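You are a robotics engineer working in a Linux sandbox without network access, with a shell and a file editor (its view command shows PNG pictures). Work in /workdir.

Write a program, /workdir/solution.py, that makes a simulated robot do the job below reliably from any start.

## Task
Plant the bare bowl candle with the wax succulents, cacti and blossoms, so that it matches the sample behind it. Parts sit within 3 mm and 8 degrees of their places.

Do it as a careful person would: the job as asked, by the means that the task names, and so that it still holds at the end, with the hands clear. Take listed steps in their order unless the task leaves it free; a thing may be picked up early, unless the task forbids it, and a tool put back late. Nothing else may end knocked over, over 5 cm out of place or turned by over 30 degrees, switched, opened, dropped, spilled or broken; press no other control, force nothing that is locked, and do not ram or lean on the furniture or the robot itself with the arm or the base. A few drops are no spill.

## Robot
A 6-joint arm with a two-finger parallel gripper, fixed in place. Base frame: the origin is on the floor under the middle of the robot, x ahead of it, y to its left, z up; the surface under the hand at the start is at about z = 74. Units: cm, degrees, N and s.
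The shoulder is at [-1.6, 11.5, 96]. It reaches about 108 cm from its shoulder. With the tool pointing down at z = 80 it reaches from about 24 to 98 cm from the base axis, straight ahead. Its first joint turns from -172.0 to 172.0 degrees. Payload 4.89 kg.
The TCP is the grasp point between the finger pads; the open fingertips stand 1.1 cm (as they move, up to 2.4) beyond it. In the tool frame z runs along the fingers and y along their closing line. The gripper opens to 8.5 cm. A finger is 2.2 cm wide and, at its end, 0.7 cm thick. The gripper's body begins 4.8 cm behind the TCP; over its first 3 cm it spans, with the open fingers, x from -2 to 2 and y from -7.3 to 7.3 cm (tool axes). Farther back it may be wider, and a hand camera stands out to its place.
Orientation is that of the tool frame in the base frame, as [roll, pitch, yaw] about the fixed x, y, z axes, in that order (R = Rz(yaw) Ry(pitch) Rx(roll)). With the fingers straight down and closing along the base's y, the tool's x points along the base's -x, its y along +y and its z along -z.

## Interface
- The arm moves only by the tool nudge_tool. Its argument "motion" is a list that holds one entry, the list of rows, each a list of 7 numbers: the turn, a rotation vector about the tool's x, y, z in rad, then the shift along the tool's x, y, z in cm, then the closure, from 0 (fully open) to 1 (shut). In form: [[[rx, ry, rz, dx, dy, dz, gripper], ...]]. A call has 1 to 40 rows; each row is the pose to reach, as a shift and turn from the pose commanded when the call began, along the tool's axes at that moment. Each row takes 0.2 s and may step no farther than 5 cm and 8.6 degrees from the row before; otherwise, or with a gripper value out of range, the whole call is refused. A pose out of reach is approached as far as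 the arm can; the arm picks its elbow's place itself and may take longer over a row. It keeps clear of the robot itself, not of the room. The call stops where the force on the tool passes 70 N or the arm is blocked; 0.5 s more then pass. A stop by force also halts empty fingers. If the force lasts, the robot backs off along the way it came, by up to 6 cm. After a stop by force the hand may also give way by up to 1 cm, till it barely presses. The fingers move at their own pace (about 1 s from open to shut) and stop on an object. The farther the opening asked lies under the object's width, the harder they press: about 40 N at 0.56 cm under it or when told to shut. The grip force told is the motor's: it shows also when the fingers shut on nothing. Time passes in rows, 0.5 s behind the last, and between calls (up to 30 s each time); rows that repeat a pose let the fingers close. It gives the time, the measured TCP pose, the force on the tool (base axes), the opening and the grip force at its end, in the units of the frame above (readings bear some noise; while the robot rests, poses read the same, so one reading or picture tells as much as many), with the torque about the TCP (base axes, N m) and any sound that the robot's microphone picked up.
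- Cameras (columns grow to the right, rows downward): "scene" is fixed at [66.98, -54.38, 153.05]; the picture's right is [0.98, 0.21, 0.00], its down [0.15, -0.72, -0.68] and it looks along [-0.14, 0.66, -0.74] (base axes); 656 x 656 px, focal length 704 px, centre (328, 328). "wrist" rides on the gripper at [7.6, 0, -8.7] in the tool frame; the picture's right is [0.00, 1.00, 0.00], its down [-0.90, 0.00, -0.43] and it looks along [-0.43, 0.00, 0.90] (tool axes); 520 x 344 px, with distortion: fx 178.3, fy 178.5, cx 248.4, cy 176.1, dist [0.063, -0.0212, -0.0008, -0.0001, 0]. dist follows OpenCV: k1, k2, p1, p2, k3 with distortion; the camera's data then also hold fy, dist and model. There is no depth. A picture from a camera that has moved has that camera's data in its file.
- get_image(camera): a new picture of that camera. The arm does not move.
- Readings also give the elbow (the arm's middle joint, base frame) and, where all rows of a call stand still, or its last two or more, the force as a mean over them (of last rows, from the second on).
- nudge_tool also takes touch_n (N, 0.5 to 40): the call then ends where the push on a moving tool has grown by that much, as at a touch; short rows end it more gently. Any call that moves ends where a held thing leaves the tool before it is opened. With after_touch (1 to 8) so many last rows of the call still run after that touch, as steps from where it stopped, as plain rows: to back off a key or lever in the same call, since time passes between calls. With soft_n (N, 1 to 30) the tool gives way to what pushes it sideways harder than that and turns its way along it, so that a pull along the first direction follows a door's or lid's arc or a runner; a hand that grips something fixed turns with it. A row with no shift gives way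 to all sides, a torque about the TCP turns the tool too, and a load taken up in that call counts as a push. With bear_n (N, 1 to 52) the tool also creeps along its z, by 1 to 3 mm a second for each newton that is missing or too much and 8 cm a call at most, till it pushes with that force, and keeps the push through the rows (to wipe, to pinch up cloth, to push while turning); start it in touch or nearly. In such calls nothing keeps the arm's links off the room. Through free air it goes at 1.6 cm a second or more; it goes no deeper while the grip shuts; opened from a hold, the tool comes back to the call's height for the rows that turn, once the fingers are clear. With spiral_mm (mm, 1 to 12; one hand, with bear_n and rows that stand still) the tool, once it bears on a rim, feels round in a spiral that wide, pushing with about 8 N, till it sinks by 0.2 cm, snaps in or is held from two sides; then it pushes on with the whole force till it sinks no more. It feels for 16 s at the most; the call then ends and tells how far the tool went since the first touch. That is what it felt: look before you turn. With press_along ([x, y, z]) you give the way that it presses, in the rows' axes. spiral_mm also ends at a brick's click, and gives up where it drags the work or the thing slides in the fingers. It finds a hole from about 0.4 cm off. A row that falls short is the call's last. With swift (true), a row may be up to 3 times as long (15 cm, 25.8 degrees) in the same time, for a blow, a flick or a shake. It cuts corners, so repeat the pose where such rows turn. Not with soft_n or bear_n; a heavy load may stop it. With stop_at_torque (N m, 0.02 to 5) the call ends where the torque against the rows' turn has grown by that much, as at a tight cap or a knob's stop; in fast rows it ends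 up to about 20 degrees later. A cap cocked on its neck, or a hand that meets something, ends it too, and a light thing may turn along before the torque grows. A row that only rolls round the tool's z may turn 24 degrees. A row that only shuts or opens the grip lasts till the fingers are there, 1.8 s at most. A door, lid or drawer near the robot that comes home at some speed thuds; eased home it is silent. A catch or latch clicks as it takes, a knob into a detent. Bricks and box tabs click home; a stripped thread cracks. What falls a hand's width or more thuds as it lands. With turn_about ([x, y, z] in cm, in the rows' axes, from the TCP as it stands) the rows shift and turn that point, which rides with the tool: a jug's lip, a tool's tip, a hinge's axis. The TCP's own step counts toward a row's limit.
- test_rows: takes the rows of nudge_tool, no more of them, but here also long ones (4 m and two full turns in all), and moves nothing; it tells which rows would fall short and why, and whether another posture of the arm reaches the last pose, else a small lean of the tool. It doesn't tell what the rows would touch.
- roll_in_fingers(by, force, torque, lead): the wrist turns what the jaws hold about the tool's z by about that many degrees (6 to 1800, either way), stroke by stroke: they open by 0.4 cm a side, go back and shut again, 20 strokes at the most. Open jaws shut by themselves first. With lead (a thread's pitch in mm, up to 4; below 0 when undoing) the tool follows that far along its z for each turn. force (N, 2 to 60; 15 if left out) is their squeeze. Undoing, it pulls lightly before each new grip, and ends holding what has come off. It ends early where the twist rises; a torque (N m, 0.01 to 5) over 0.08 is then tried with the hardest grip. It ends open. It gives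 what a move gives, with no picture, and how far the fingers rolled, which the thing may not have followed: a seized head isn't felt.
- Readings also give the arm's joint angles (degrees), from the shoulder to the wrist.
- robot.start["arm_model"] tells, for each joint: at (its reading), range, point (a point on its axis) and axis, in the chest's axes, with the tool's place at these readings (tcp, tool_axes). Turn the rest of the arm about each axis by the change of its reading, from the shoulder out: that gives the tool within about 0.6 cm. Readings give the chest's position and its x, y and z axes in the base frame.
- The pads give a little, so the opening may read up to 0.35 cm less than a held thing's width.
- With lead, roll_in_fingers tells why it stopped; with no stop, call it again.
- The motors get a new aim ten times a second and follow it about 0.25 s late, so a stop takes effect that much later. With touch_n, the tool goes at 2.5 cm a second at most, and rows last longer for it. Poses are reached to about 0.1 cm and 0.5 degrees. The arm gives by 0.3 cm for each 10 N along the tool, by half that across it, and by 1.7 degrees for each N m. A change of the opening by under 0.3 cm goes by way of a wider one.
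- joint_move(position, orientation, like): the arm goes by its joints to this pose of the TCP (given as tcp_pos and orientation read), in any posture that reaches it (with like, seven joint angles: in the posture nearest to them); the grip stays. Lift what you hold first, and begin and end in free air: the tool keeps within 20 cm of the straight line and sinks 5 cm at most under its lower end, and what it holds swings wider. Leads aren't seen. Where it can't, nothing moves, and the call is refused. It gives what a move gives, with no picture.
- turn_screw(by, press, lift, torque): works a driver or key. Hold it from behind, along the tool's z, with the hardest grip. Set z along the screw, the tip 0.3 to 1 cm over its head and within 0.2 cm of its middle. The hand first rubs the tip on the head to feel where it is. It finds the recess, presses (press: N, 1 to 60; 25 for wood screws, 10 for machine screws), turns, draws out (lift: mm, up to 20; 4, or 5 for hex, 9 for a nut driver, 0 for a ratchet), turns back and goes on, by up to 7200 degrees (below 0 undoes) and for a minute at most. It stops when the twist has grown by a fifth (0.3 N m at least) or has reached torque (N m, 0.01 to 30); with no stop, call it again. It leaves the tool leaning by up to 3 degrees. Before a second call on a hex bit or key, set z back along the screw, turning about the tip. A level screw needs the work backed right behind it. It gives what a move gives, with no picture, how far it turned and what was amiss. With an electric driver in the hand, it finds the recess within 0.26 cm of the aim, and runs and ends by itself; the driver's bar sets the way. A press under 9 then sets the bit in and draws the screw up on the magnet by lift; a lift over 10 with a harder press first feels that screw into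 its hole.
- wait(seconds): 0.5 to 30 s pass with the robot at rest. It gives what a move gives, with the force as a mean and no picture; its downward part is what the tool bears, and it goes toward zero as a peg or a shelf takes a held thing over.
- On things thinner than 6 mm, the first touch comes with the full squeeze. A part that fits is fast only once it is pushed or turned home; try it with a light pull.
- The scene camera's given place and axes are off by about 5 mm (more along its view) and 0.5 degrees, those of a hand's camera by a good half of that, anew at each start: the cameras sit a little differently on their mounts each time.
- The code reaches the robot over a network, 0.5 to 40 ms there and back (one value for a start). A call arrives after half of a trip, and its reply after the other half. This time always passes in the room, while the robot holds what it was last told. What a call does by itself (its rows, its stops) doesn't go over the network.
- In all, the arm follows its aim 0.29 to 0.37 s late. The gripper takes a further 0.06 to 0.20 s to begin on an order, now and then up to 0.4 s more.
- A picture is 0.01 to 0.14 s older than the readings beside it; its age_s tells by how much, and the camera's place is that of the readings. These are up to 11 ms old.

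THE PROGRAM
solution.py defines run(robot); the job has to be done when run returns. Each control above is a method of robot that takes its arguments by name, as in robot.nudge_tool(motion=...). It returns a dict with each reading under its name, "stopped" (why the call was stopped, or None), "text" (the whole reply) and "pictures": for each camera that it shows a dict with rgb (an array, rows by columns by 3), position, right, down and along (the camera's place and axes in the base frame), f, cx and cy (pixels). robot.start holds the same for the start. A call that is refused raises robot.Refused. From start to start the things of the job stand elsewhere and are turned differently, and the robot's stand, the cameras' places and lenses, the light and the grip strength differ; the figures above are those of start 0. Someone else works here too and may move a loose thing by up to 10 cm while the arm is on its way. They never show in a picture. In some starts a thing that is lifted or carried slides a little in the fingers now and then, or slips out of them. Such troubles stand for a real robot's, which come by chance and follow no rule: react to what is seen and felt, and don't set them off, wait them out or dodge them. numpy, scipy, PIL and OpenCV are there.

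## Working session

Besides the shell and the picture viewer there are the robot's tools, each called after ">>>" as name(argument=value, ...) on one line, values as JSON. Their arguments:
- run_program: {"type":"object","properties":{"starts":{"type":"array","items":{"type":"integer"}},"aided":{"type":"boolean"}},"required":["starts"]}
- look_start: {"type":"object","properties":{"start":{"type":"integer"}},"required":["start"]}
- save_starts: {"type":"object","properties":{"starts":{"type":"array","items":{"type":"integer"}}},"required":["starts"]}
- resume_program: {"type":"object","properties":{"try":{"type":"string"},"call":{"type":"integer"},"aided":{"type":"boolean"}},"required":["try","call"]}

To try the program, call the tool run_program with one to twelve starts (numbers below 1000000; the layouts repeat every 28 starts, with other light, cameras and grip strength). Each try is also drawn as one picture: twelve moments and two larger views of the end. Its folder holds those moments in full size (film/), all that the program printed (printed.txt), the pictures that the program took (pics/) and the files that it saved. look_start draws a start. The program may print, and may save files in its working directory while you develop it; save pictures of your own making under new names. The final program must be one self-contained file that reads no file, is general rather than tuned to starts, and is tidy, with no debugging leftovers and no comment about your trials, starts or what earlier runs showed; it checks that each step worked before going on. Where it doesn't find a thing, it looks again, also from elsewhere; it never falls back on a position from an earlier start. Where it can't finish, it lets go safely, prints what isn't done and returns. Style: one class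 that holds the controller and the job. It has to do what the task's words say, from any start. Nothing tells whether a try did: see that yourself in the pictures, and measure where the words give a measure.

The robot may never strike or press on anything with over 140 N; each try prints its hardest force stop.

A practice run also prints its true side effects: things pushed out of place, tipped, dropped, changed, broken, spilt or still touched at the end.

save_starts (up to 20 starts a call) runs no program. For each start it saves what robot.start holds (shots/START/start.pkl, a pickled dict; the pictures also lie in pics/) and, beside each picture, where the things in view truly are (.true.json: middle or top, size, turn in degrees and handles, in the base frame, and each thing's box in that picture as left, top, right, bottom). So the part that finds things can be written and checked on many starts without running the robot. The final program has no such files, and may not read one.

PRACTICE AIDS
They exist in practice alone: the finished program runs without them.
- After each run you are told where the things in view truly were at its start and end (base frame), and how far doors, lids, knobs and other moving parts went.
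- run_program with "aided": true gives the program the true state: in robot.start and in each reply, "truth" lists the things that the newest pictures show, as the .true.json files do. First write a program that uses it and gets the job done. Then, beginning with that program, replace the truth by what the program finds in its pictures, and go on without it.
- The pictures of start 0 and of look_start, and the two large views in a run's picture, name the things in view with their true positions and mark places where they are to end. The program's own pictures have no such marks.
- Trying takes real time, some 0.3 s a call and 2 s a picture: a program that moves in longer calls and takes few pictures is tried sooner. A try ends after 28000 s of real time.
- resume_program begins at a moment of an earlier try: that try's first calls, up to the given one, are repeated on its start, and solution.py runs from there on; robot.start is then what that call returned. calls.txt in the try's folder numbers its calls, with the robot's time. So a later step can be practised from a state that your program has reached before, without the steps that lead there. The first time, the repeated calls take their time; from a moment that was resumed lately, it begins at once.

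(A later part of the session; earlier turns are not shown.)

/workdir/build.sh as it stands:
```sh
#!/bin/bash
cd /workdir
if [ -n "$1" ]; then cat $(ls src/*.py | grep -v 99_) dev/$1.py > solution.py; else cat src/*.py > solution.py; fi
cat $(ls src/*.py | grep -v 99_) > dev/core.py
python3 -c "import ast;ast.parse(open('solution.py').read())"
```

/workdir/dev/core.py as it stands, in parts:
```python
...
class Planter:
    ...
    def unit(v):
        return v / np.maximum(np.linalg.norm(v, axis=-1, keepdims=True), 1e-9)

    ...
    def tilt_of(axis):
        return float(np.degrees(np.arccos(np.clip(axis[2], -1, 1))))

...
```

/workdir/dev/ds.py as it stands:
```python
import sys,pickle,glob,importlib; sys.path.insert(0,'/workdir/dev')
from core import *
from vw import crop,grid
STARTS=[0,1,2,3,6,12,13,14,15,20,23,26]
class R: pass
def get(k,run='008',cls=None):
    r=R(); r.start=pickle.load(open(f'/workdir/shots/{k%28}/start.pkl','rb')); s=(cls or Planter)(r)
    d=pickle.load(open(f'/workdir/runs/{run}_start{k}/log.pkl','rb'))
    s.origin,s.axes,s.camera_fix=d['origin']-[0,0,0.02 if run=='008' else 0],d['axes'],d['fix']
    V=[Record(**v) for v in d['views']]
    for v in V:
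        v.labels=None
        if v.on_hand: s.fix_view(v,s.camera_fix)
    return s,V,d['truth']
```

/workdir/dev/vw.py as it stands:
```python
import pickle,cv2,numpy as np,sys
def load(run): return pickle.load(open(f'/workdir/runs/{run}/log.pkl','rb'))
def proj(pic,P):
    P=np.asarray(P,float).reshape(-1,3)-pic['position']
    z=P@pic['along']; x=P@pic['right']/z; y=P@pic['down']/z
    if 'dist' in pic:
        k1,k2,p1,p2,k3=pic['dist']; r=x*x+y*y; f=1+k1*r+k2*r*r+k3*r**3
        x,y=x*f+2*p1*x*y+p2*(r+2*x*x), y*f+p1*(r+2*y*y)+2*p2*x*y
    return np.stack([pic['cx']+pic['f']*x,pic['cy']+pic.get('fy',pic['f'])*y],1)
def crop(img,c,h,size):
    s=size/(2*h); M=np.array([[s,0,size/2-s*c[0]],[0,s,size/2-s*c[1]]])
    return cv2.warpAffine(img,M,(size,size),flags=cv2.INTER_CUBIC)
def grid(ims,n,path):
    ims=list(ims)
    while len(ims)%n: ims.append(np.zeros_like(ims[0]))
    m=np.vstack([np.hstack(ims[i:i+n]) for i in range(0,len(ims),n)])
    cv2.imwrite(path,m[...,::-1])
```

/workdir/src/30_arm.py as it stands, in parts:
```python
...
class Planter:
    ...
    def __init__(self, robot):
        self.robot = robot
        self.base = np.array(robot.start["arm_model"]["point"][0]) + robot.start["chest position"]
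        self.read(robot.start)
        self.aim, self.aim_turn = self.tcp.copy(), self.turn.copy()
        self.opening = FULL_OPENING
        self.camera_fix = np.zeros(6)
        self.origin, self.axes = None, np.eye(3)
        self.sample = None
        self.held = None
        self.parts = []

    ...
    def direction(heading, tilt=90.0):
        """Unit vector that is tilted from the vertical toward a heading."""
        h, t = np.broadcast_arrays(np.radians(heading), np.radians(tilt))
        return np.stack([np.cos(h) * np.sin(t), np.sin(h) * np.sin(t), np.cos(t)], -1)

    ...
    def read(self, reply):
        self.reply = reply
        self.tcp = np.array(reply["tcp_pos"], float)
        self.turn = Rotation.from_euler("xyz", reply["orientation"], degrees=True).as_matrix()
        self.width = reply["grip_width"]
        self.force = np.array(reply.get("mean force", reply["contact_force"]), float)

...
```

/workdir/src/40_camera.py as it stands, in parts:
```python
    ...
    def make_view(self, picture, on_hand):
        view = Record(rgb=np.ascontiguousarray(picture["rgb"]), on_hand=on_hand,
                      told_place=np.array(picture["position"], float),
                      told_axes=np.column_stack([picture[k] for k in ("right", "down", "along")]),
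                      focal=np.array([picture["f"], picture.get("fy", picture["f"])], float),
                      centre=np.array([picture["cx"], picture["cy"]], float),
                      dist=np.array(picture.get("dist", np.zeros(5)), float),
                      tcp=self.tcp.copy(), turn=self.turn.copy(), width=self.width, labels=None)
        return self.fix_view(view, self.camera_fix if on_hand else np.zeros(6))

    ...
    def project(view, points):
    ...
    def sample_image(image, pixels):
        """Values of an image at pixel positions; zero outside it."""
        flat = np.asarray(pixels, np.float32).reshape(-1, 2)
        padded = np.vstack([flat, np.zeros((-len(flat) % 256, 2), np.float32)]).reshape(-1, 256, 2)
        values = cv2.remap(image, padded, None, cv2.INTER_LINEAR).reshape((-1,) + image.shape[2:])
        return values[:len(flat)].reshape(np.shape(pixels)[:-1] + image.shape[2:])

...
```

```bash
cd /workdir && cat > tab2.py <<'E'
import json,numpy as np
for s in range(28):
    T={}
    for c in ('scene','wrist'):
        for t in json.load(open(f'shots/{s}/pics/000_{c}.true.json'))['things']: T[t['name']]=t
    bl=T.get('white wax blossom') or T.get('pink wax blossom'); a=np.radians(bl['yaw']+90)
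    Rm=np.array([[np.cos(a),-np.sin(a)],[np.sin(a),np.cos(a)]])
    o=np.array(bl['centre'][:2])-Rm@((-7.5,-26) if 'white' in bl['name'] else (8.5,17))
    out=[]
    for n,t in sorted(T.items()):
        if 'wax' in n and t['tilt']>0 or 'cactus' in n:
            k=(np.array(t['centre'][:2])-o)@Rm; w=n.split()
            out.append('%s%s %d(%.0f,%.0f r%.0f)'%(w[0][:3],{'succulent':'','ball':'B','column':'C','blossom':'F'}[w[2]],t['tilt'],*k,np.hypot(t['centre'][0]-6,t['centre'][1])))
    print(s,int(np.degrees(a)),o.round(0),' '.join(out))
E
python3 tab2.py
```

```text
0 0 [63.  4.] blu 50(-10,-15 r48) greC 0(17,25 r79) oraB 112(-19,-25 r43) pinB 0(-16,1 r41) red 180(4,20 r66)
1 0 [63.  4.] greC 0(1,36 r71) oraB 0(9,-23 r69) pinB 0(14,32 r79) red 136(15,21 r76) tea 49(2,-24 r62)
2 45 [63. 40.] blu 137(-16,-17 r60) greC 0(18,25 r88) oraB 0(10,-24 r87) pinB 0(-17,19 r52) tea 49(-1,-24 r76)
3 45 [63. 33.] blu 112(-3,-16 r69) greC 90(-6,29 r59) oraB 0(-8,-34 r75) pinB 0(-13,26 r52) red 180(5,20 r68) tea 180(7,-23 r81) yel 49(-5,18 r59)
4 0 [63. -6.] greC 0(4,35 r68) oraB 0(-8,-33 r63) pinB 0(15,33 r76)
5 0 [68. 14.] greC 0(-16,8 r51) oraB 0(-3,-32 r61) pinB 0(-4,24 r69) yel 49(-10,16 r60)
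6 0 [63.  4.] greC 0(1,35 r70) oraB 0(12,-24 r71) pinB 0(-16,21 r48) pur 49(-2,17 r58) red 177(7,19 r68)
7 0 [63.  4.] greC 90(-5,23 r58) oraB 0(9,-26 r70) pinB 0(-11,26 r54)
8 0 [63.  4.] greC 0(16,30 r80) gre 180(6,-22 r65) oraB 0(-8,-34 r57) pinB 0(-16,-3 r41)
9 0 [63.  4.] greC 90(-3,27 r62) oraB 0(8,-30 r70) pinB 0(17,21 r78) tea 49(3,-24 r63)
10 0 [63.  4.] greC 0(-16,22 r49) oraB 0(3,-35 r68) pinB 0(-10,30 r57) yel 49(-6,19 r56)
11 0 [68.  4.] greC 0(17,16 r81) gre 137(1,-22 r66) oraB 0(14,-26 r79) pinB 0(-10,27 r60) tea 180(-3,-32 r65)
12 0 [63.  9.] greC 0(-17,15 r46) oraB 0(10,-28 r69) pinB 142(2,33 r72) yel 49(-5,19 r59)
13 0 [63.  9.] greC 90(0,33 r71) gre 50(2,-20 r59) oraB 0(-15,-12 r42) pinB 0(-16,23 r52) pur 49(2,15 r64) yel 49(-5,17 r58)
14 0 [ 68. -11.] blu 180(-2,-12 r64) greC 90(-3,31 r62) oraB 0(13,-18 r80) pinB 0(18,28 r81)
15 0 [63. -1.] greC 90(-9,21 r52) oraB 0(13,-15 r71) pinB 0(6,36 r72) pur 49(1,20 r61)
16 0 [ 73. -26.] greC 0(-16,3 r56) oraB 0(11,-22 r91) pinB 0(-4,33 r63) pur 49(-2,16 r66)
17 0 [73. -6.] greC 0(-14,24 r56) oraB 0(12,-18 r82) pinB 0(18,25 r87) red 136(8,20 r76)
18 0 [68. 14.] greC 0(13,20 r82) oraB 0(7,-28 r71) pinB 112(-19,15 r52)
19 0 [68. -6.] greC 0(17,16 r79) oraB 0(-16,-18 r51) pinB 0(-13,32 r55) yel 49(-10,18 r53)
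20 0 [68. 14.] greC 0(-15,23 r60) gre 165(4,-11 r65) oraB 0(-7,-35 r59) pinB 0(17,27 r89) red 158(7,20 r77)
21 0 [68. -1.] greC 0(17,22 r82) gre 180(5,-22 r71) oraB 0(-6,-33 r66) pinB 0(-2,34 r68) red 137(18,31 r85)
22 0 [73. -6.] greC 0(14,26 r83) oraB 0(17,-19 r88) pinB 0(-4,35 r69) yel 3(-6,16 r62)
23 -45 [ 61. -42.] greC 90(-11,23 r66) oraB 0(16,-15 r85) pinB 0(12,32 r91) pur 49(1,20 r75) yel 49(-6,20 r69)
24 0 [63.  4.] greC 0(14,21 r75) gre 50(1,-20 r60) oraB 0(-16,-22 r45) pinB 0(-10,32 r59) red 136(16,31 r80)
25 0 [73. -1.] blu 50(-10,-16 r59) greC 0(-15,10 r53) oraB 0(-16,-18 r54) pinB 0(-9,30 r65)
26 0 [63.  9.] greC 90(0,29 r68) oraB 0(-3,-33 r59) pinB 90(21,20 r83) pur 49(3,19 r66) red 180(15,26 r80)
27 0 [63.  4.] greC 0(18,22 r79) oraB 0(12,-17 r70) pinB 0(4,33 r71) pur 49(3,15 r63)
```

```bash
cd /workdir && cat > src/20_parts.py <<'E'


# Colours of the wax: lowest and highest hue, least saturation.
COLOURS = {"red": (-12, 6, 0.42), "orange": (18, 35, 0.55), "yellow": (39, 64, 0.42),
           "green": (92, 150, 0.33), "teal": (160, 192, 0.37), "blue": (198, 230, 0.35),
           "purple": (248, 295, 0.26), "pink": (-48, -12, 0.27)}
CLAY, DARK = len(COLOURS), len(COLOURS) + 1
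WAX_COLOUR = np.array([1.0, 0.96, 0.86])
E
cat > src/50_colour.py <<'E'

    # ------------------------------------------------------------------ colours

    def balance_white(self, views):
        """Take the camera's colour cast from the bare wax."""
        ring = self.origin + 3.6 * self.direction(np.arange(0, 360, 10))
        rgb = np.vstack([self.sample_image(v.rgb, self.project(v, ring)) for v in views]).astype(float)
        rgb = rgb[(rgb.max(1) < 250) & (rgb.min(1) > 60)]
        if len(rgb) > 10:
            gains = WAX_COLOUR / np.median(rgb / rgb.mean(1, keepdims=True), axis=0)
            self.gains = np.clip(gains / gains.mean(), 0.88, 1.12)

    def labels(self, view):
        """For each pixel the number of its colour, CLAY, DARK or -1."""
        if view.labels is None:
            view.tint = (view.rgb * (self.gains if view.on_hand else 1.0) / 255).astype(np.float32)
            hue, saturation, value = cv2.split(cv2.cvtColor(cv2.GaussianBlur(view.tint, (0, 0), 0.6),
                                                            cv2.COLOR_RGB2HSV))
            view.labels = np.full(hue.shape, -1, np.int8)
            view.labels[(hue > 6) & (hue < 20) & (saturation > 0.36)] = CLAY
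            view.labels[value < 0.2] = DARK
            for i, (low, high, least) in enumerate(COLOURS.values()):
                mask = ((hue - low) % 360 < high - low) & (saturation > least) & (saturation * value > 0.07)
                view.labels[cv2.morphologyEx(mask.astype(np.uint8), cv2.MORPH_OPEN, np.ones((2, 2))) > 0] = i
        return view.labels
E
sed -i 's/        self.camera_fix = np.zeros(6)/        self.camera_fix, self.gains = np.zeros(6), np.ones(3)/' src/30_arm.py
python3 - <<'E'
import re
s=open('/workdir/src/50_colour.py').read()
s=s.replace("""                view.labels[cv2.morphologyEx(mask.astype(np.uint8), cv2.MORPH_OPEN, np.ones((2, 2))) > 0] = i
""","""                core = cv2.erode(mask.astype(np.uint8), np.ones((3, 3), np.uint8))
                view.labels[mask & (cv2.dilate(core, np.ones((5, 5), np.uint8)) > 0)] = i
""")
open('/workdir/src/50_colour.py','w').write(s)
s=open('/workdir/dev/ds.py').read()
s=s.replace("    return s,V,d['truth']","    s.balance_white([v for v in V if v.tag=='cal'])\n    return s,V,d['truth']")
open('/workdir/dev/ds.py','w').write(s)
E
./build.sh; cat > /tmp/a.py <<'E'
import sys; sys.path.insert(0,'/workdir/dev')
from ds import *
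PAL=np.array([[255,0,0],[255,140,0],[255,255,0],[0,200,0],[0,220,220],[0,80,255],[170,60,255],[255,120,200],[120,70,40],[0,0,0],[200,200,200]],np.uint8)
ims=[]
for k,i in ((3,9),(13,13),(23,5)):
    s,V,T=get(k); v=V[i]; print(k,s.gains.round(3),v.tag)
    ims+= [v.rgb,PAL[s.labels(v)]]
grid(ims,2,'/tmp/o.png')
for k in STARTS: print(get(k)[0].gains.round(2),end='')
E
python3 /tmp/a.py
```

```text
3 [1.016 0.993 0.991] survey
13 [0.996 0.999 1.006] survey
23 [0.962 1.014 1.024] sample
[1.03 0.99 0.98][0.98 0.99 1.03][0.98 1.01 1.01][1.02 0.99 0.99][0.98 1.01 1.01][1.01 0.99 0.99][1.   1.   1.01][0.99 1.   1.01][0.98 1.01 1.02][0.95 1.01 1.05][0.96 1.01 1.02][1. 1. 1.]
```

View /tmp/o.png

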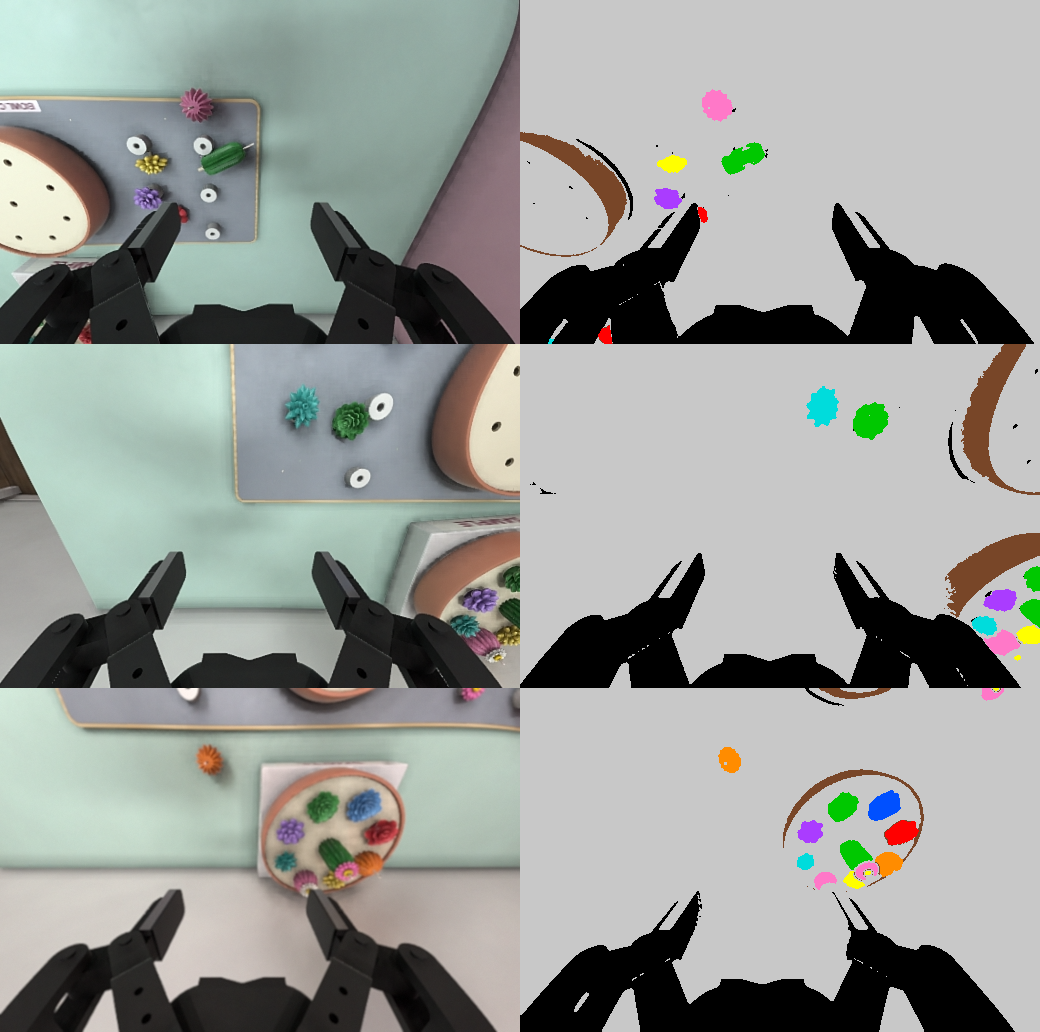

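```bash
cd /workdir && sed -i 's/saturation \* value > 0.07/saturation * value > 0.055/' src/50_colour.py && cat >> src/50_colour.py <<'E'

    def blobs(self, view, colour):
        """The patches of a colour: their pixels, rays, mean ray and solid angle."""
        if colour not in view.blobs:
            mask = (self.labels(view) == list(COLOURS).index(colour)).astype(np.uint8)
            count, patches = cv2.connectedComponents(cv2.morphologyEx(mask, cv2.MORPH_CLOSE, np.ones((3, 3))))
            view.blobs[colour] = []
            for i in range(1, count):
                pixels = np.argwhere((patches == i) & (mask > 0))[:, ::-1]
                if 9 <= len(pixels) < 30000:
                    rays = self.rays(view, pixels)
                    weights = (rays @ view.axes[:, 2]) ** 3 / view.focal.prod()
                    view.blobs[colour].append(Record(pixels=pixels, rays=rays, ray=self.unit(weights @ rays),
                                                     extent=weights.sum()))
        return view.blobs[colour]

    @staticmethod
    def off_ray(view, rays, point):
        """How far rays pass from a point."""
        return np.linalg.norm(np.cross(rays, point - view.place), axis=-1)

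    def outline(self, view, colour, middle, reach):
        """Normals of planes through the camera that touch a part where nothing hides it."""
        if (middle - view.place) @ view.axes[:, 2] < 3:
            return np.zeros((0, 3))
        near = [b for b in self.blobs(view, colour) if self.off_ray(view, b.rays, middle).min() < 0.6 * reach]
        near = [b for b in near if b.extent > 0.12 * max(other.extent for other in near)]
        if not near:
            return np.zeros((0, 3))
        rays = np.vstack([b.rays for b in near])
        rays = rays[self.off_ray(view, rays, middle) < reach]
        ahead = self.unit(rays.mean(0))
        right = self.unit(np.cross(view.axes[:, 1], ahead))
        ways = self.direction(np.arange(0, 360, 15))[:, :2] @ np.array([right, np.cross(ahead, right)])
        slopes = rays @ ways.T / (rays @ ahead)[:, None]
        edges = rays[slopes.argmax(0)]
        distance = np.linalg.norm(middle - view.place)
        free = self.off_ray(view, edges, middle) < reach - 0.15
        labels = self.labels(view)
        for steps in (2, 3.5):
            beyond = edges + ways * steps / view.focal[0]
            x, y = np.round(self.project(view, view.place + distance * beyond)).astype(int).T
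            inside = (x >= 0) & (y >= 0) & (x < labels.shape[1]) & (y < labels.shape[0])
            label = labels[y * inside, x * inside]
            free &= inside & ((label < 0) | (label == list(COLOURS).index(colour)) | ((label == DARK) & (steps < 3)))
        return self.unit(ways - ahead * slopes.max(0)[:, None])[free]
E
sed -i 's/width=self.width, labels=None)/width=self.width, labels=None, blobs={})/' src/40_camera.py; sed -i 's/        v.labels=None/        v.labels=None; v.blobs={}/' dev/ds.py; ./build.sh
cat > /tmp/a.py <<'E'
import sys; sys.path.insert(0,'/workdir/dev')
from ds import *
PROF={'succulent':[(1.1,0),(1.8,.75),(1.3,1.7),(.5,2.3)],'ball':[(1.2,0),(1.7,.7),(1.85,1.5),(1.5,2.4),(.6,3.)],'column':[(1.45,0),(1.5,5),(1.1,5.8),(.4,6.2)],'blossom':[(1.0,0),(1.3,.25),(.5,.9)]}
def sup(P,c): P=np.array(P); return (np.sqrt(np.clip(1-c*c,0,1))[...,None]*P[:,0]+c[...,None]*P[:,1]).max(-1)
D=[]
for k in STARTS:
    s,V,T=get(k)
    for n,t in T.items():
        if 'wax' not in n or 'white' in n or (k,n[:4]) in((1,'oran'),): continue
        if k==6 and 'pink wax ball' in n: continue
        col,_,kind=n.split()[:3]; c=np.array(t['centre'])
        off=t['size'][2]/2-(0 if kind=='blossom' else 1.2)
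        N=[];C=[]
        for v in V:
            if v.on_hand and np.linalg.norm(v.place-c)<30:
                o=s.outline(v,col,c,{'succulent':3,'ball':3,'column':4.8,'blossom':2}[kind])
                if len(o)>10: N.append(o); C.append(o@v.place)
        if not N: print('none',k,n); continue
        N=np.vstack(N);C=np.concatenate(C)
        hs=np.arange(0,360,2.); A=s.direction(hs,t['tilt']); B=c-A*off
        r=B@N.T-C+sup(PROF[kind],A@N.T); i=np.abs(r).mean(1).argmin()
        D.append(dict(k=k,n=n,col=col,kind=kind,tilt=t['tilt'],head=hs[i],N=N,C=C,c=c,off=off,cos=N@A[i],h=C-N@B[i]))
pickle.dump(D,open('/tmp/D.pkl','wb'))
img=np.full((900,1200,3),255,np.uint8)
keys=[('succulent',c) for c in 'red yellow green teal blue purple'.split()]+[('ball','pink'),('ball','orange'),('column','green'),('blossom','pink')]
for j,(kind,col) in enumerate(keys):
    x0,y0=(j%4)*300,(j//4)*300
    cv2.putText(img,kind+col,(x0+5,y0+15),0,.5,(0,0,0))
    for y in (-.5,-.25,0,.25,.5): cv2.line(img,(x0+10,int(y0+150-y*250)),(x0+290,int(y0+150-y*250)),(200,200,200))
    for d in D:
        if (d['kind'],d['col'])==(kind,col):
            for c,h in zip(d['cos'],d['h']-sup(PROF[kind],d['cos'])):
                cv2.circle(img,(int(x0+150+np.arcsin(c)*140/1.571),int(y0+150-np.clip(h,-.58,.58)*250)),1,(255,0,0) if d['tilt']>5 else (0,0,255),-1)
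cv2.imwrite('/tmp/o.png',img)
E
python3 /tmp/a.py
```

```text
(no output)
```

View /tmp/o.png

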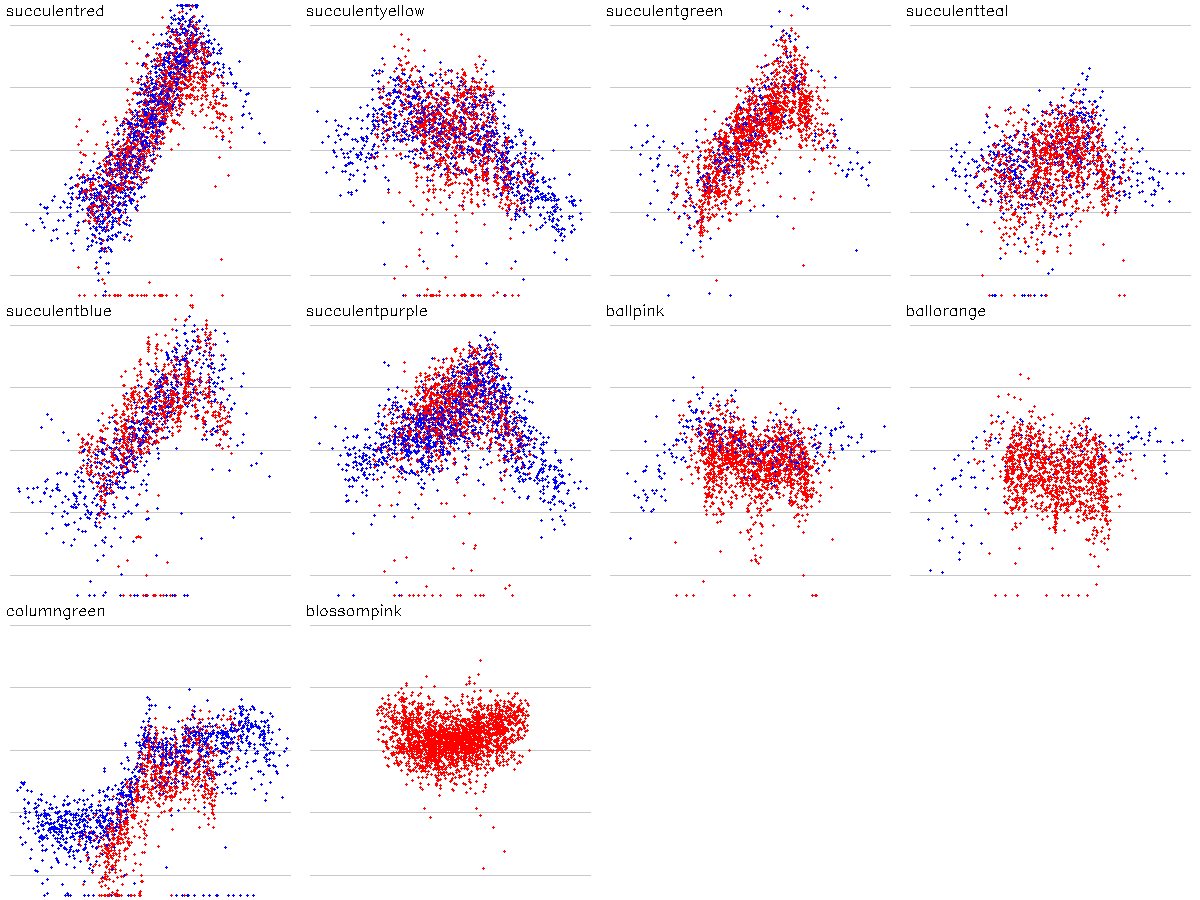

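```bash
cd /workdir && cat > /tmp/b.py <<'E'
import sys; sys.path.insert(0,'/workdir/dev')
from ds import *
D=pickle.load(open('/tmp/D.pkl','rb')); s=get(0)[0]
ANG=np.arange(-90,91,15.)
def basis(c):
    a=np.degrees(np.arcsin(np.clip(c,-1,1))); return np.stack([np.interp(a,ANG,np.eye(13)[i]) for i in range(13)],-1)
TAB={}
for key in sorted({(d['kind'],d['col']) for d in D}):
    ds=[d for d in D if (d['kind'],d['col'])==key or (key[0]=='ball'==d['kind'])]
    for it in range(4):
        c=np.concatenate([d['cos'] for d in ds]); h=np.concatenate([d['h'] for d in ds]); B=basis(c)
        L=np.diff(np.eye(13),2,axis=0)*1.0
        t=least_squares(lambda t:np.r_[B@t-h,L@t*0.7],np.full(13,1.5),loss='cauchy',f_scale=.15).x
        for d in ds:
            hs=np.arange(0,360,2.); A=s.direction(hs,d['tilt']); Bs=d['c']-A*d['off']; cs=A@d['N'].T
            r=Bs@d['N'].T-d['C']+np.interp(np.degrees(np.arcsin(np.clip(cs,-1,1))),ANG,t); i=np.log1p((r/.15)**2).mean(1).argmin()
            d['head']=hs[i]; d['cos']=cs[i]; d['h']=d['C']-d['N']@Bs[i]
    TAB[key]=t; print(key,t.round(2).tolist(),np.histogram(np.degrees(np.arcsin(c)),np.r_[ANG-7.5,100])[0][[0,1,11,12]])
pickle.dump((D,TAB),open('/tmp/D2.pkl','wb'))
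n=1500; i=np.arange(n)+.5; A=s.direction(i*137.508,np.degrees(np.arccos(1-2*i/n)))
for d in D:
    if d['kind']=='blossom': continue
    t=TAB[(d['kind'],d['col'])]; N=d['N']; M=np.c_[N,np.ones(len(N))]
    b=d['C']-N@d['c']-np.interp(np.degrees(np.arcsin(np.clip(A@N.T,-1,1))),ANG,t)
    w=np.ones_like(b)
    for it in range(5):
        x=np.linalg.solve(np.einsum('ak,ki,kj->aij',w,M,M)+np.diag([0,0,0,5]),np.einsum('ak,ki,ak->ai',w,M,b)[...,None])[...,0]
        r=x@M.T-b; w=1/(1+(r/.15)**2)
    cost=np.log1p((r/.15)**2).sum(1); i=cost.argmin(); at=s.direction(d['head'],d['tilt'])
    far=A@A[i]<.7; err=np.degrees(np.arccos(np.clip(A[i]@at,-1,1)))
    d['err']=err
    if d['tilt']>3 or err>25: print(d['k'],d['n'][:16].ljust(16),len(N),'tilt',d['tilt'],round(s.tilt_of(A[i])),'err',round(err),'dc',(x[i,:3]+A[i]*d['off']).round(2),'cost %.0f next %.0f'%(cost[i],cost[far].min()))
for key in TAB:
    e=[d['err'] for d in D if (d['kind'],d['col'])==key and d['tilt']<4 and 'err' in d]; print(key,np.round(e))
E
python3 /tmp/b.py
```

```text
('ball', 'orange') [-0.32, 0.07, 0.45, 0.88, 1.09, 1.43, 1.77, 2.11, 2.41, 2.7, 2.97, 3.06, 3.11] [ 0 17 12  2]
('ball', 'pink') [-0.32, 0.07, 0.45, 0.88, 1.09, 1.43, 1.77, 2.11, 2.41, 2.7, 2.97, 3.06, 3.11] [ 0 17 12  2]
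('blossom', 'pink') [0.17, 0.4, 0.62, 0.85, 1.08, 1.22, 1.33, 1.38, 1.34, 1.21, 1.04, 0.87, 0.69] [0 0 0 0]
('column', 'green') [-0.15, 0.1, 0.41, 0.71, 0.89, 1.14, 1.46, 2.68, 3.85, 4.89, 5.7, 6.14, 6.22] [ 6 64 71  7]
('succulent', 'blue') [-0.14, 0.12, 0.36, 0.65, 1.07, 1.58, 1.95, 2.17, 2.27, 2.31, 2.29, 2.27, 2.25] [2 8 3 0]
('succulent', 'green') [0.18, 0.33, 0.48, 0.61, 1.0, 1.53, 1.89, 2.1, 2.22, 2.21, 2.19, 2.26, 2.33] [0 6 8 0]
('succulent', 'purple') [0.11, 0.27, 0.48, 0.78, 1.24, 1.65, 1.96, 2.17, 2.19, 2.14, 2.15, 2.2, 2.19] [ 2 11 41  3]
('succulent', 'red') [-0.3, 0.0, 0.29, 0.58, 0.95, 1.5, 1.94, 2.25, 2.38, 2.34, 2.41, 2.42, 2.43] [0 8 2 0]
('succulent', 'teal') [-0.11, 0.18, 0.46, 0.68, 1.08, 1.45, 1.78, 1.95, 1.96, 1.98, 2.14, 2.22, 2.27] [0 1 6 1]
('succulent', 'yellow') [0.13, 0.31, 0.52, 0.89, 1.37, 1.65, 1.88, 2.04, 1.97, 1.97, 2.06, 2.07, 2.13] [ 2 24 43  3]
0 purple wax succu 175 tilt 0 176 err 176 dc [-0.04 -0.04  0.81] cost 46 next 48
0 orange wax ball  144 tilt 112 111 err 7 dc [-0.07 -0.1  -0.07] cost 30 next 52
0 red wax succulen 163 tilt 180 178 err 2 dc [ 0.01 -0.07 -0.14] cost 34 next 43
0 blue wax succule 200 tilt 50 49 err 6 dc [-0.04 -0.1  -0.06] cost 64 next 66
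1 green wax succul 168 tilt 0 176 err 176 dc [0.07 0.   1.26] cost 33 next 34
1 teal wax succule 157 tilt 49 40 err 9 dc [ 0.12  0.09 -0.12] cost 46 next 50
1 pink wax ball ca 196 tilt 0 36 err 36 dc [-0.28 -0.06 -0.07] cost 41 next 42
1 red wax succulen 157 tilt 136 136 err 1 dc [-0.06  0.01  0.03] cost 28 next 57
2 teal wax succule 230 tilt 49 46 err 3 dc [-0.    0.02 -0.15] cost 95 next 98
2 pink wax ball ca 133 tilt 0 158 err 158 dc [-0.02 -0.14 -0.99] cost 45 next 45
2 red wax succulen 111 tilt 0 174 err 174 dc [0.12 0.04 1.49] cost 24 next 25
2 blue wax succule 140 tilt 137 135 err 5 dc [ 0.07  0.13 -0.19] cost 28 next 33
3 green wax succul 179 tilt 0 176 err 176 dc [ 0.06 -0.08  1.23] cost 39 next 40
3 purple wax succu 271 tilt 0 176 err 176 dc [-0.05 -0.07  0.88] cost 95 next 96
3 teal wax succule 215 tilt 180 178 err 2 dc [-0.04  0.02 -0.06] cost 56 next 59
3 pink wax ball ca 178 tilt 0 33 err 33 dc [-0.19 -0.19 -0.08] cost 21 next 21
3 yellow wax succu 298 tilt 49 46 err 4 dc [-0.08  0.03  0.03] cost 73 next 143
3 orange wax ball  139 tilt 0 40 err 40 dc [-0.31 -0.05 -0.15] cost 27 next 28
3 red wax succulen 267 tilt 180 178 err 2 dc [ 0.04  0.04 -0.09] cost 60 next 85
3 blue wax succule 183 tilt 112 110 err 4 dc [0.05 0.02 0.01] cost 29 next 39
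3 green wax column 243 tilt 90 92 err 2 dc [ 0.   -0.04  0.05] cost 59 next 99
6 purple wax succu 258 tilt 49 46 err 5 dc [-0.1   0.08 -0.13] cost 48 next 52
6 orange wax ball  119 tilt 0 41 err 41 dc [-0.34  0.09 -0.16] cost 23 next 23
6 red wax succulen 265 tilt 177 174 err 6 dc [ 0.13  0.01 -0.17] cost 66 next 78
12 pink wax ball ca 117 tilt 142 151 err 12 dc [-0.09 -0.09 -0.09] cost 19 next 20
12 yellow wax succu 165 tilt 49 50 err 2 dc [ 0.05  0.05 -0.08] cost 33 next 70
12 orange wax ball  114 tilt 0 39 err 39 dc [-0.34  0.14 -0.1 ] cost 31 next 31
13 green wax succul 157 tilt 50 46 err 5 dc [ 0.06  0.02 -0.08] cost 35 next 52
13 purple wax succu 286 tilt 49 47 err 3 dc [-0.04  0.03 -0.07] cost 52 next 62
13 pink wax ball ca 177 tilt 0 160 err 160 dc [-0.21 -0.01 -0.94] cost 20 next 20
13 yellow wax succu 282 tilt 49 51 err 3 dc [-0.    0.12 -0.09] cost 58 next 133
13 orange wax ball  143 tilt 0 152 err 152 dc [-0.2   0.02 -0.94] cost 58 next 59
13 green wax column 244 tilt 90 88 err 2 dc [-0.03 -0.01  0.03] cost 64 next 116
14 green wax succul 181 tilt 0 176 err 176 dc [ 0.12 -0.04  1.2 ] cost 39 next 39
14 purple wax succu 182 tilt 0 176 err 176 dc [0.02 0.02 0.8 ] cost 91 next 92
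14 teal wax succule 113 tilt 0 174 err 174 dc [0.14 0.04 0.87] cost 28 next 30
14 pink wax ball ca 144 tilt 0 161 err 161 dc [-0.11  0.04 -0.91] cost 26 next 26
14 orange wax ball  113 tilt 0 33 err 33 dc [ 0.14  0.27 -0.03] cost 42 next 44
14 blue wax succule 179 tilt 180 5 err 175 dc [-0.02 -0.05 -1.42] cost 117 next 118
14 green wax column 137 tilt 90 88 err 2 dc [0.02 0.   0.  ] cost 26 next 52
15 green wax succul 93 tilt 0 172 err 172 dc [0.11 0.02 1.16] cost 25 next 26
15 purple wax succu 206 tilt 49 45 err 7 dc [-0.1   0.09 -0.09] cost 42 next 44
15 pink wax ball ca 136 tilt 0 40 err 40 dc [-0.34 -0.09 -0.15] cost 29 next 29
15 orange wax ball  71 tilt 0 110 err 110 dc [ 0.36 -0.12 -0.66] cost 19 next 21
15 green wax column 121 tilt 90 88 err 2 dc [ 0.01  0.   -0.02] cost 27 next 37
20 green wax succul 139 tilt 165 162 err 9 dc [-0.14 -0.05 -0.12] cost 50 next 54
20 purple wax succu 130 tilt 0 176 err 176 dc [-0.09  0.08  0.83] cost 19 next 21
20 pink wax ball ca 144 tilt 0 60 err 60 dc [-0.48  0.03 -0.25] cost 16 next 17
20 orange wax ball  94 tilt 0 43 err 43 dc [-0.34  0.2  -0.13] cost 21 next 21
20 red wax succulen 188 tilt 158 157 err 2 dc [ 0.02  0.06 -0.13] cost 49 next 64
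20 blue wax succule 120 tilt 0 178 err 178 dc [-0.04  0.14  1.23] cost 24 next 25
23 purple wax succu 310 tilt 49 132 err 176 dc [0.49 0.47 0.42] cost 60 next 60
23 teal wax succule 93 tilt 0 172 err 172 dc [ 0.17 -0.05  0.77] cost 25 next 25
23 yellow wax succu 238 tilt 49 47 err 2 dc [ 0.02 -0.    0.04] cost 56 next 114
23 orange wax ball  96 tilt 0 150 err 150 dc [-0.08  0.2  -0.89] cost 23 next 24
23 green wax column 157 tilt 90 88 err 2 dc [ 0.02 -0.07 -0.03] cost 26 next 57
26 purple wax succu 220 tilt 49 46 err 5 dc [ 0.06 -0.   -0.06] cost 47 next 51
26 pink wax ball ca 164 tilt 90 86 err 5 dc [ 0.   -0.03 -0.05] cost 20 next 47
26 orange wax ball  114 tilt 0 153 err 153 dc [-0.25  0.08 -0.86] cost 26 next 27
26 red wax succulen 192 tilt 180 178 err 2 dc [-0.04 -0.   -0.1 ] cost 46 next 47
26 green wax column 184 tilt 90 95 err 5 dc [ 0.04  0.01 -0.08] cost 70 next 104
('ball', 'orange') [  7.  40.  41.  39. 152.  33. 110.  43. 150. 153.]
('ball', 'pink') [ 20.  36. 158.  33. 160. 161.  40.  60.  24.]
('blossom', 'pink') []
('column', 'green') [4. 2. 4. 2. 2. 2.]
('succulent', 'blue') [  5.   2.   2.   5.   5. 178.   5.   5.]
('succulent', 'green') [  5. 176.   5. 176.   5.   5. 176. 172.   5.   5.]
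('succulent', 'purple') [176.   5.   2. 176.   5. 176. 176.]
('succulent', 'red') [174.   5.   2.   5.   7.   5.]
('succulent', 'teal') [  2.   2.   7.   5. 174.   5.   2. 172.   7.]
('succulent', 'yellow') [ 5.  4.  5.  5.  5. 10.  5.  4.]
```

```bash
cd /workdir && cat > /tmp/c.py <<'E'
import sys; sys.path.insert(0,'/workdir/dev')
from ds import *
ims=[]
for k,n in ((0,'orange wax ball cactus'),(12,'pink wax ball cactus'),(23,'green wax column cactus'),(23,'purple wax succulent'),(1,'red wax succulent'),(14,'blue wax succulent'),(3,'yellow wax succulent'),(2,'pink wax ball cactus')):
    s,V,T=get(k); c=np.array(T[n]['centre']); a=[];b=[]
    for v in V:
        if v.tag==n:
            L=s.labels(v); p=s.project(v,c); h=178*(5.5 if 'column' in n else 4)/np.linalg.norm(c-v.place)*1.15
            t=v.tint; sm=t.sum(2)+1e-3
            ch=t/sm[...,None]; d=np.linalg.norm(ch-WAX_COLOUR/WAX_COLOUR.sum(),axis=2)
            g=np.clip(1-d/0.05,0,1)
            a.append(crop(v.rgb,p,h,160)); b.append(crop(np.repeat((g*255).astype(np.uint8)[...,None],3,2),p,h,160))
    ims+=a+b
grid(ims,6,'/tmp/o.png')
E
python3 /tmp/c.py
```

```text
(no output)
```

View /tmp/o.png

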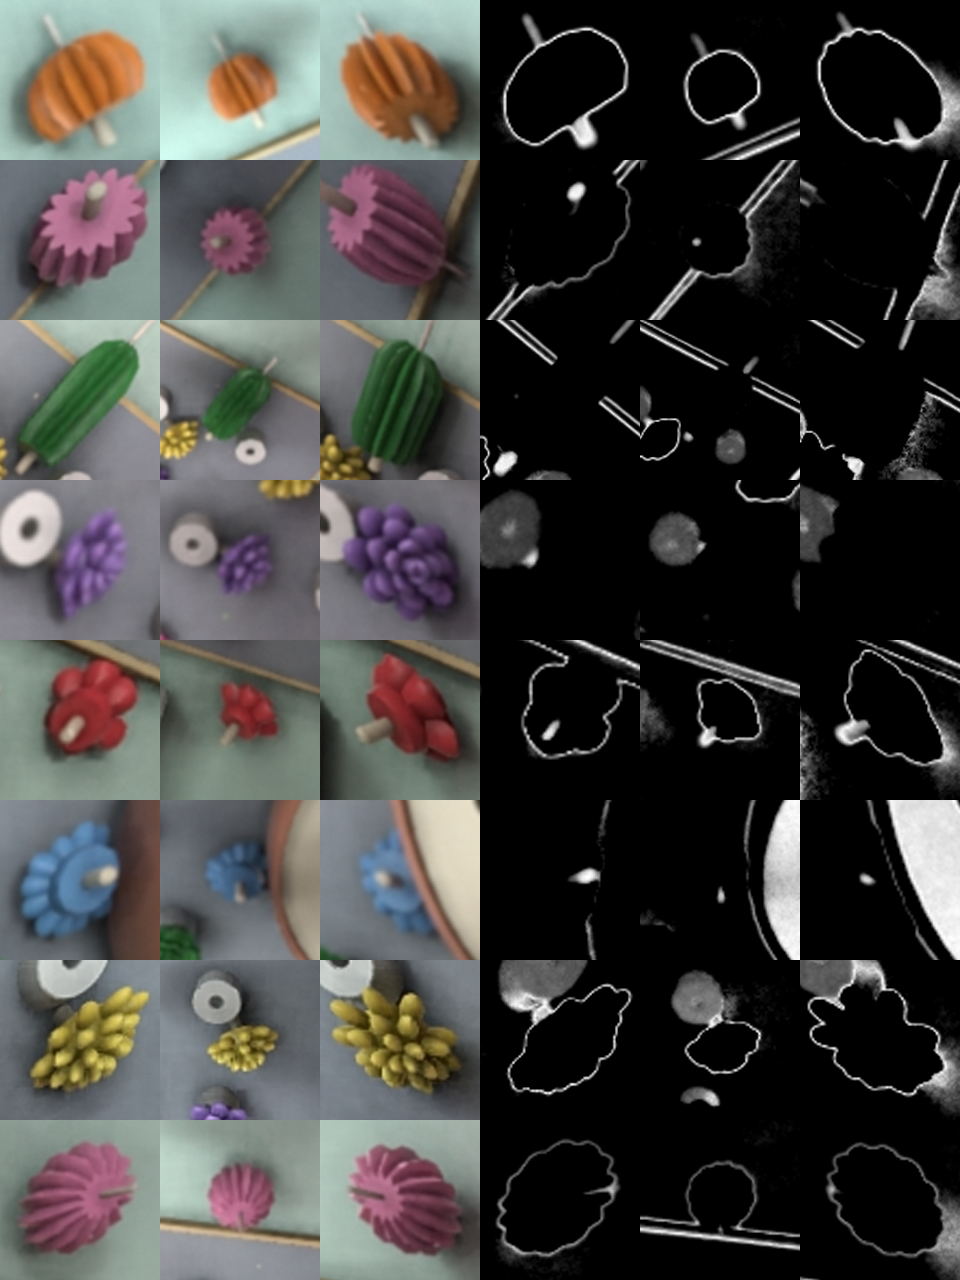

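```bash
cd /workdir && python3 - <<'E'
import json,numpy as np,collections
S=collections.Counter()
for s in range(28):
    T={}
    for c in ('scene','wrist'):
        for t in json.load(open(f'shots/{s}/pics/000_{c}.true.json'))['things']: T[t['name']]=t
    for n,t in T.items():
        if 'wax' in n and t['tilt']>0: S[(n.split()[2],n.split()[0],t['tilt'],t['centre'][2],t['size'][2])]+=1
for k in sorted(S): print(k,S[k],end='; ')
E
grep -n "wick" -r runs/00[3-7]*/printed.txt | head -5; ls runs
```

```text
('ball', 'orange', 112, 75.6, 6.0) 1; ('ball', 'pink', 90, 75.9, 6.0) 1; ('ball', 'pink', 112, 75.7, 6.0) 1; ('ball', 'pink', 142, 76.4, 6.0) 1; ('column', 'green', 90, 76.4, 9.2) 8; ('succulent', 'blue', 50, 76.2, 3.5) 2; ('succulent', 'blue', 112, 76.8, 3.5) 1; ('succulent', 'blue', 137, 75.8, 3.5) 1; ('succulent', 'blue', 180, 76.7, 3.5) 1; ('succulent', 'green', 50, 76.2, 3.5) 2; ('succulent', 'green', 137, 76.7, 3.5) 1; ('succulent', 'green', 165, 76.8, 3.5) 1; ('succulent', 'green', 180, 76.7, 3.5) 2; ('succulent', 'purple', 49, 76.2, 3.5) 7; ('succulent', 'red', 136, 75.8, 3.6) 2; ('succulent', 'red', 136, 76.7, 3.6) 1; ('succulent', 'red', 137, 75.9, 3.6) 1; ('succulent', 'red', 158, 76.9, 3.6) 1; ('succulent', 'red', 177, 76.7, 3.6) 1; ('succulent', 'red', 180, 75.8, 3.6) 1; ('succulent', 'red', 180, 76.7, 3.6) 2; ('succulent', 'teal', 49, 76.2, 3.4) 3; ('succulent', 'teal', 180, 76.6, 3.4) 2; ('succulent', 'yellow', 3, 77.0, 3.4) 1; ('succulent', 'yellow', 49, 76.2, 3.4) 7; 002_start1
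004_start0
005_start0
005_start1
006_start0
007_start0
008_start0
008_start1
008_start12
008_start13
008_start14
008_start15
008_start2
008_start20
008_start23
008_start26
008_start3
008_start6
```

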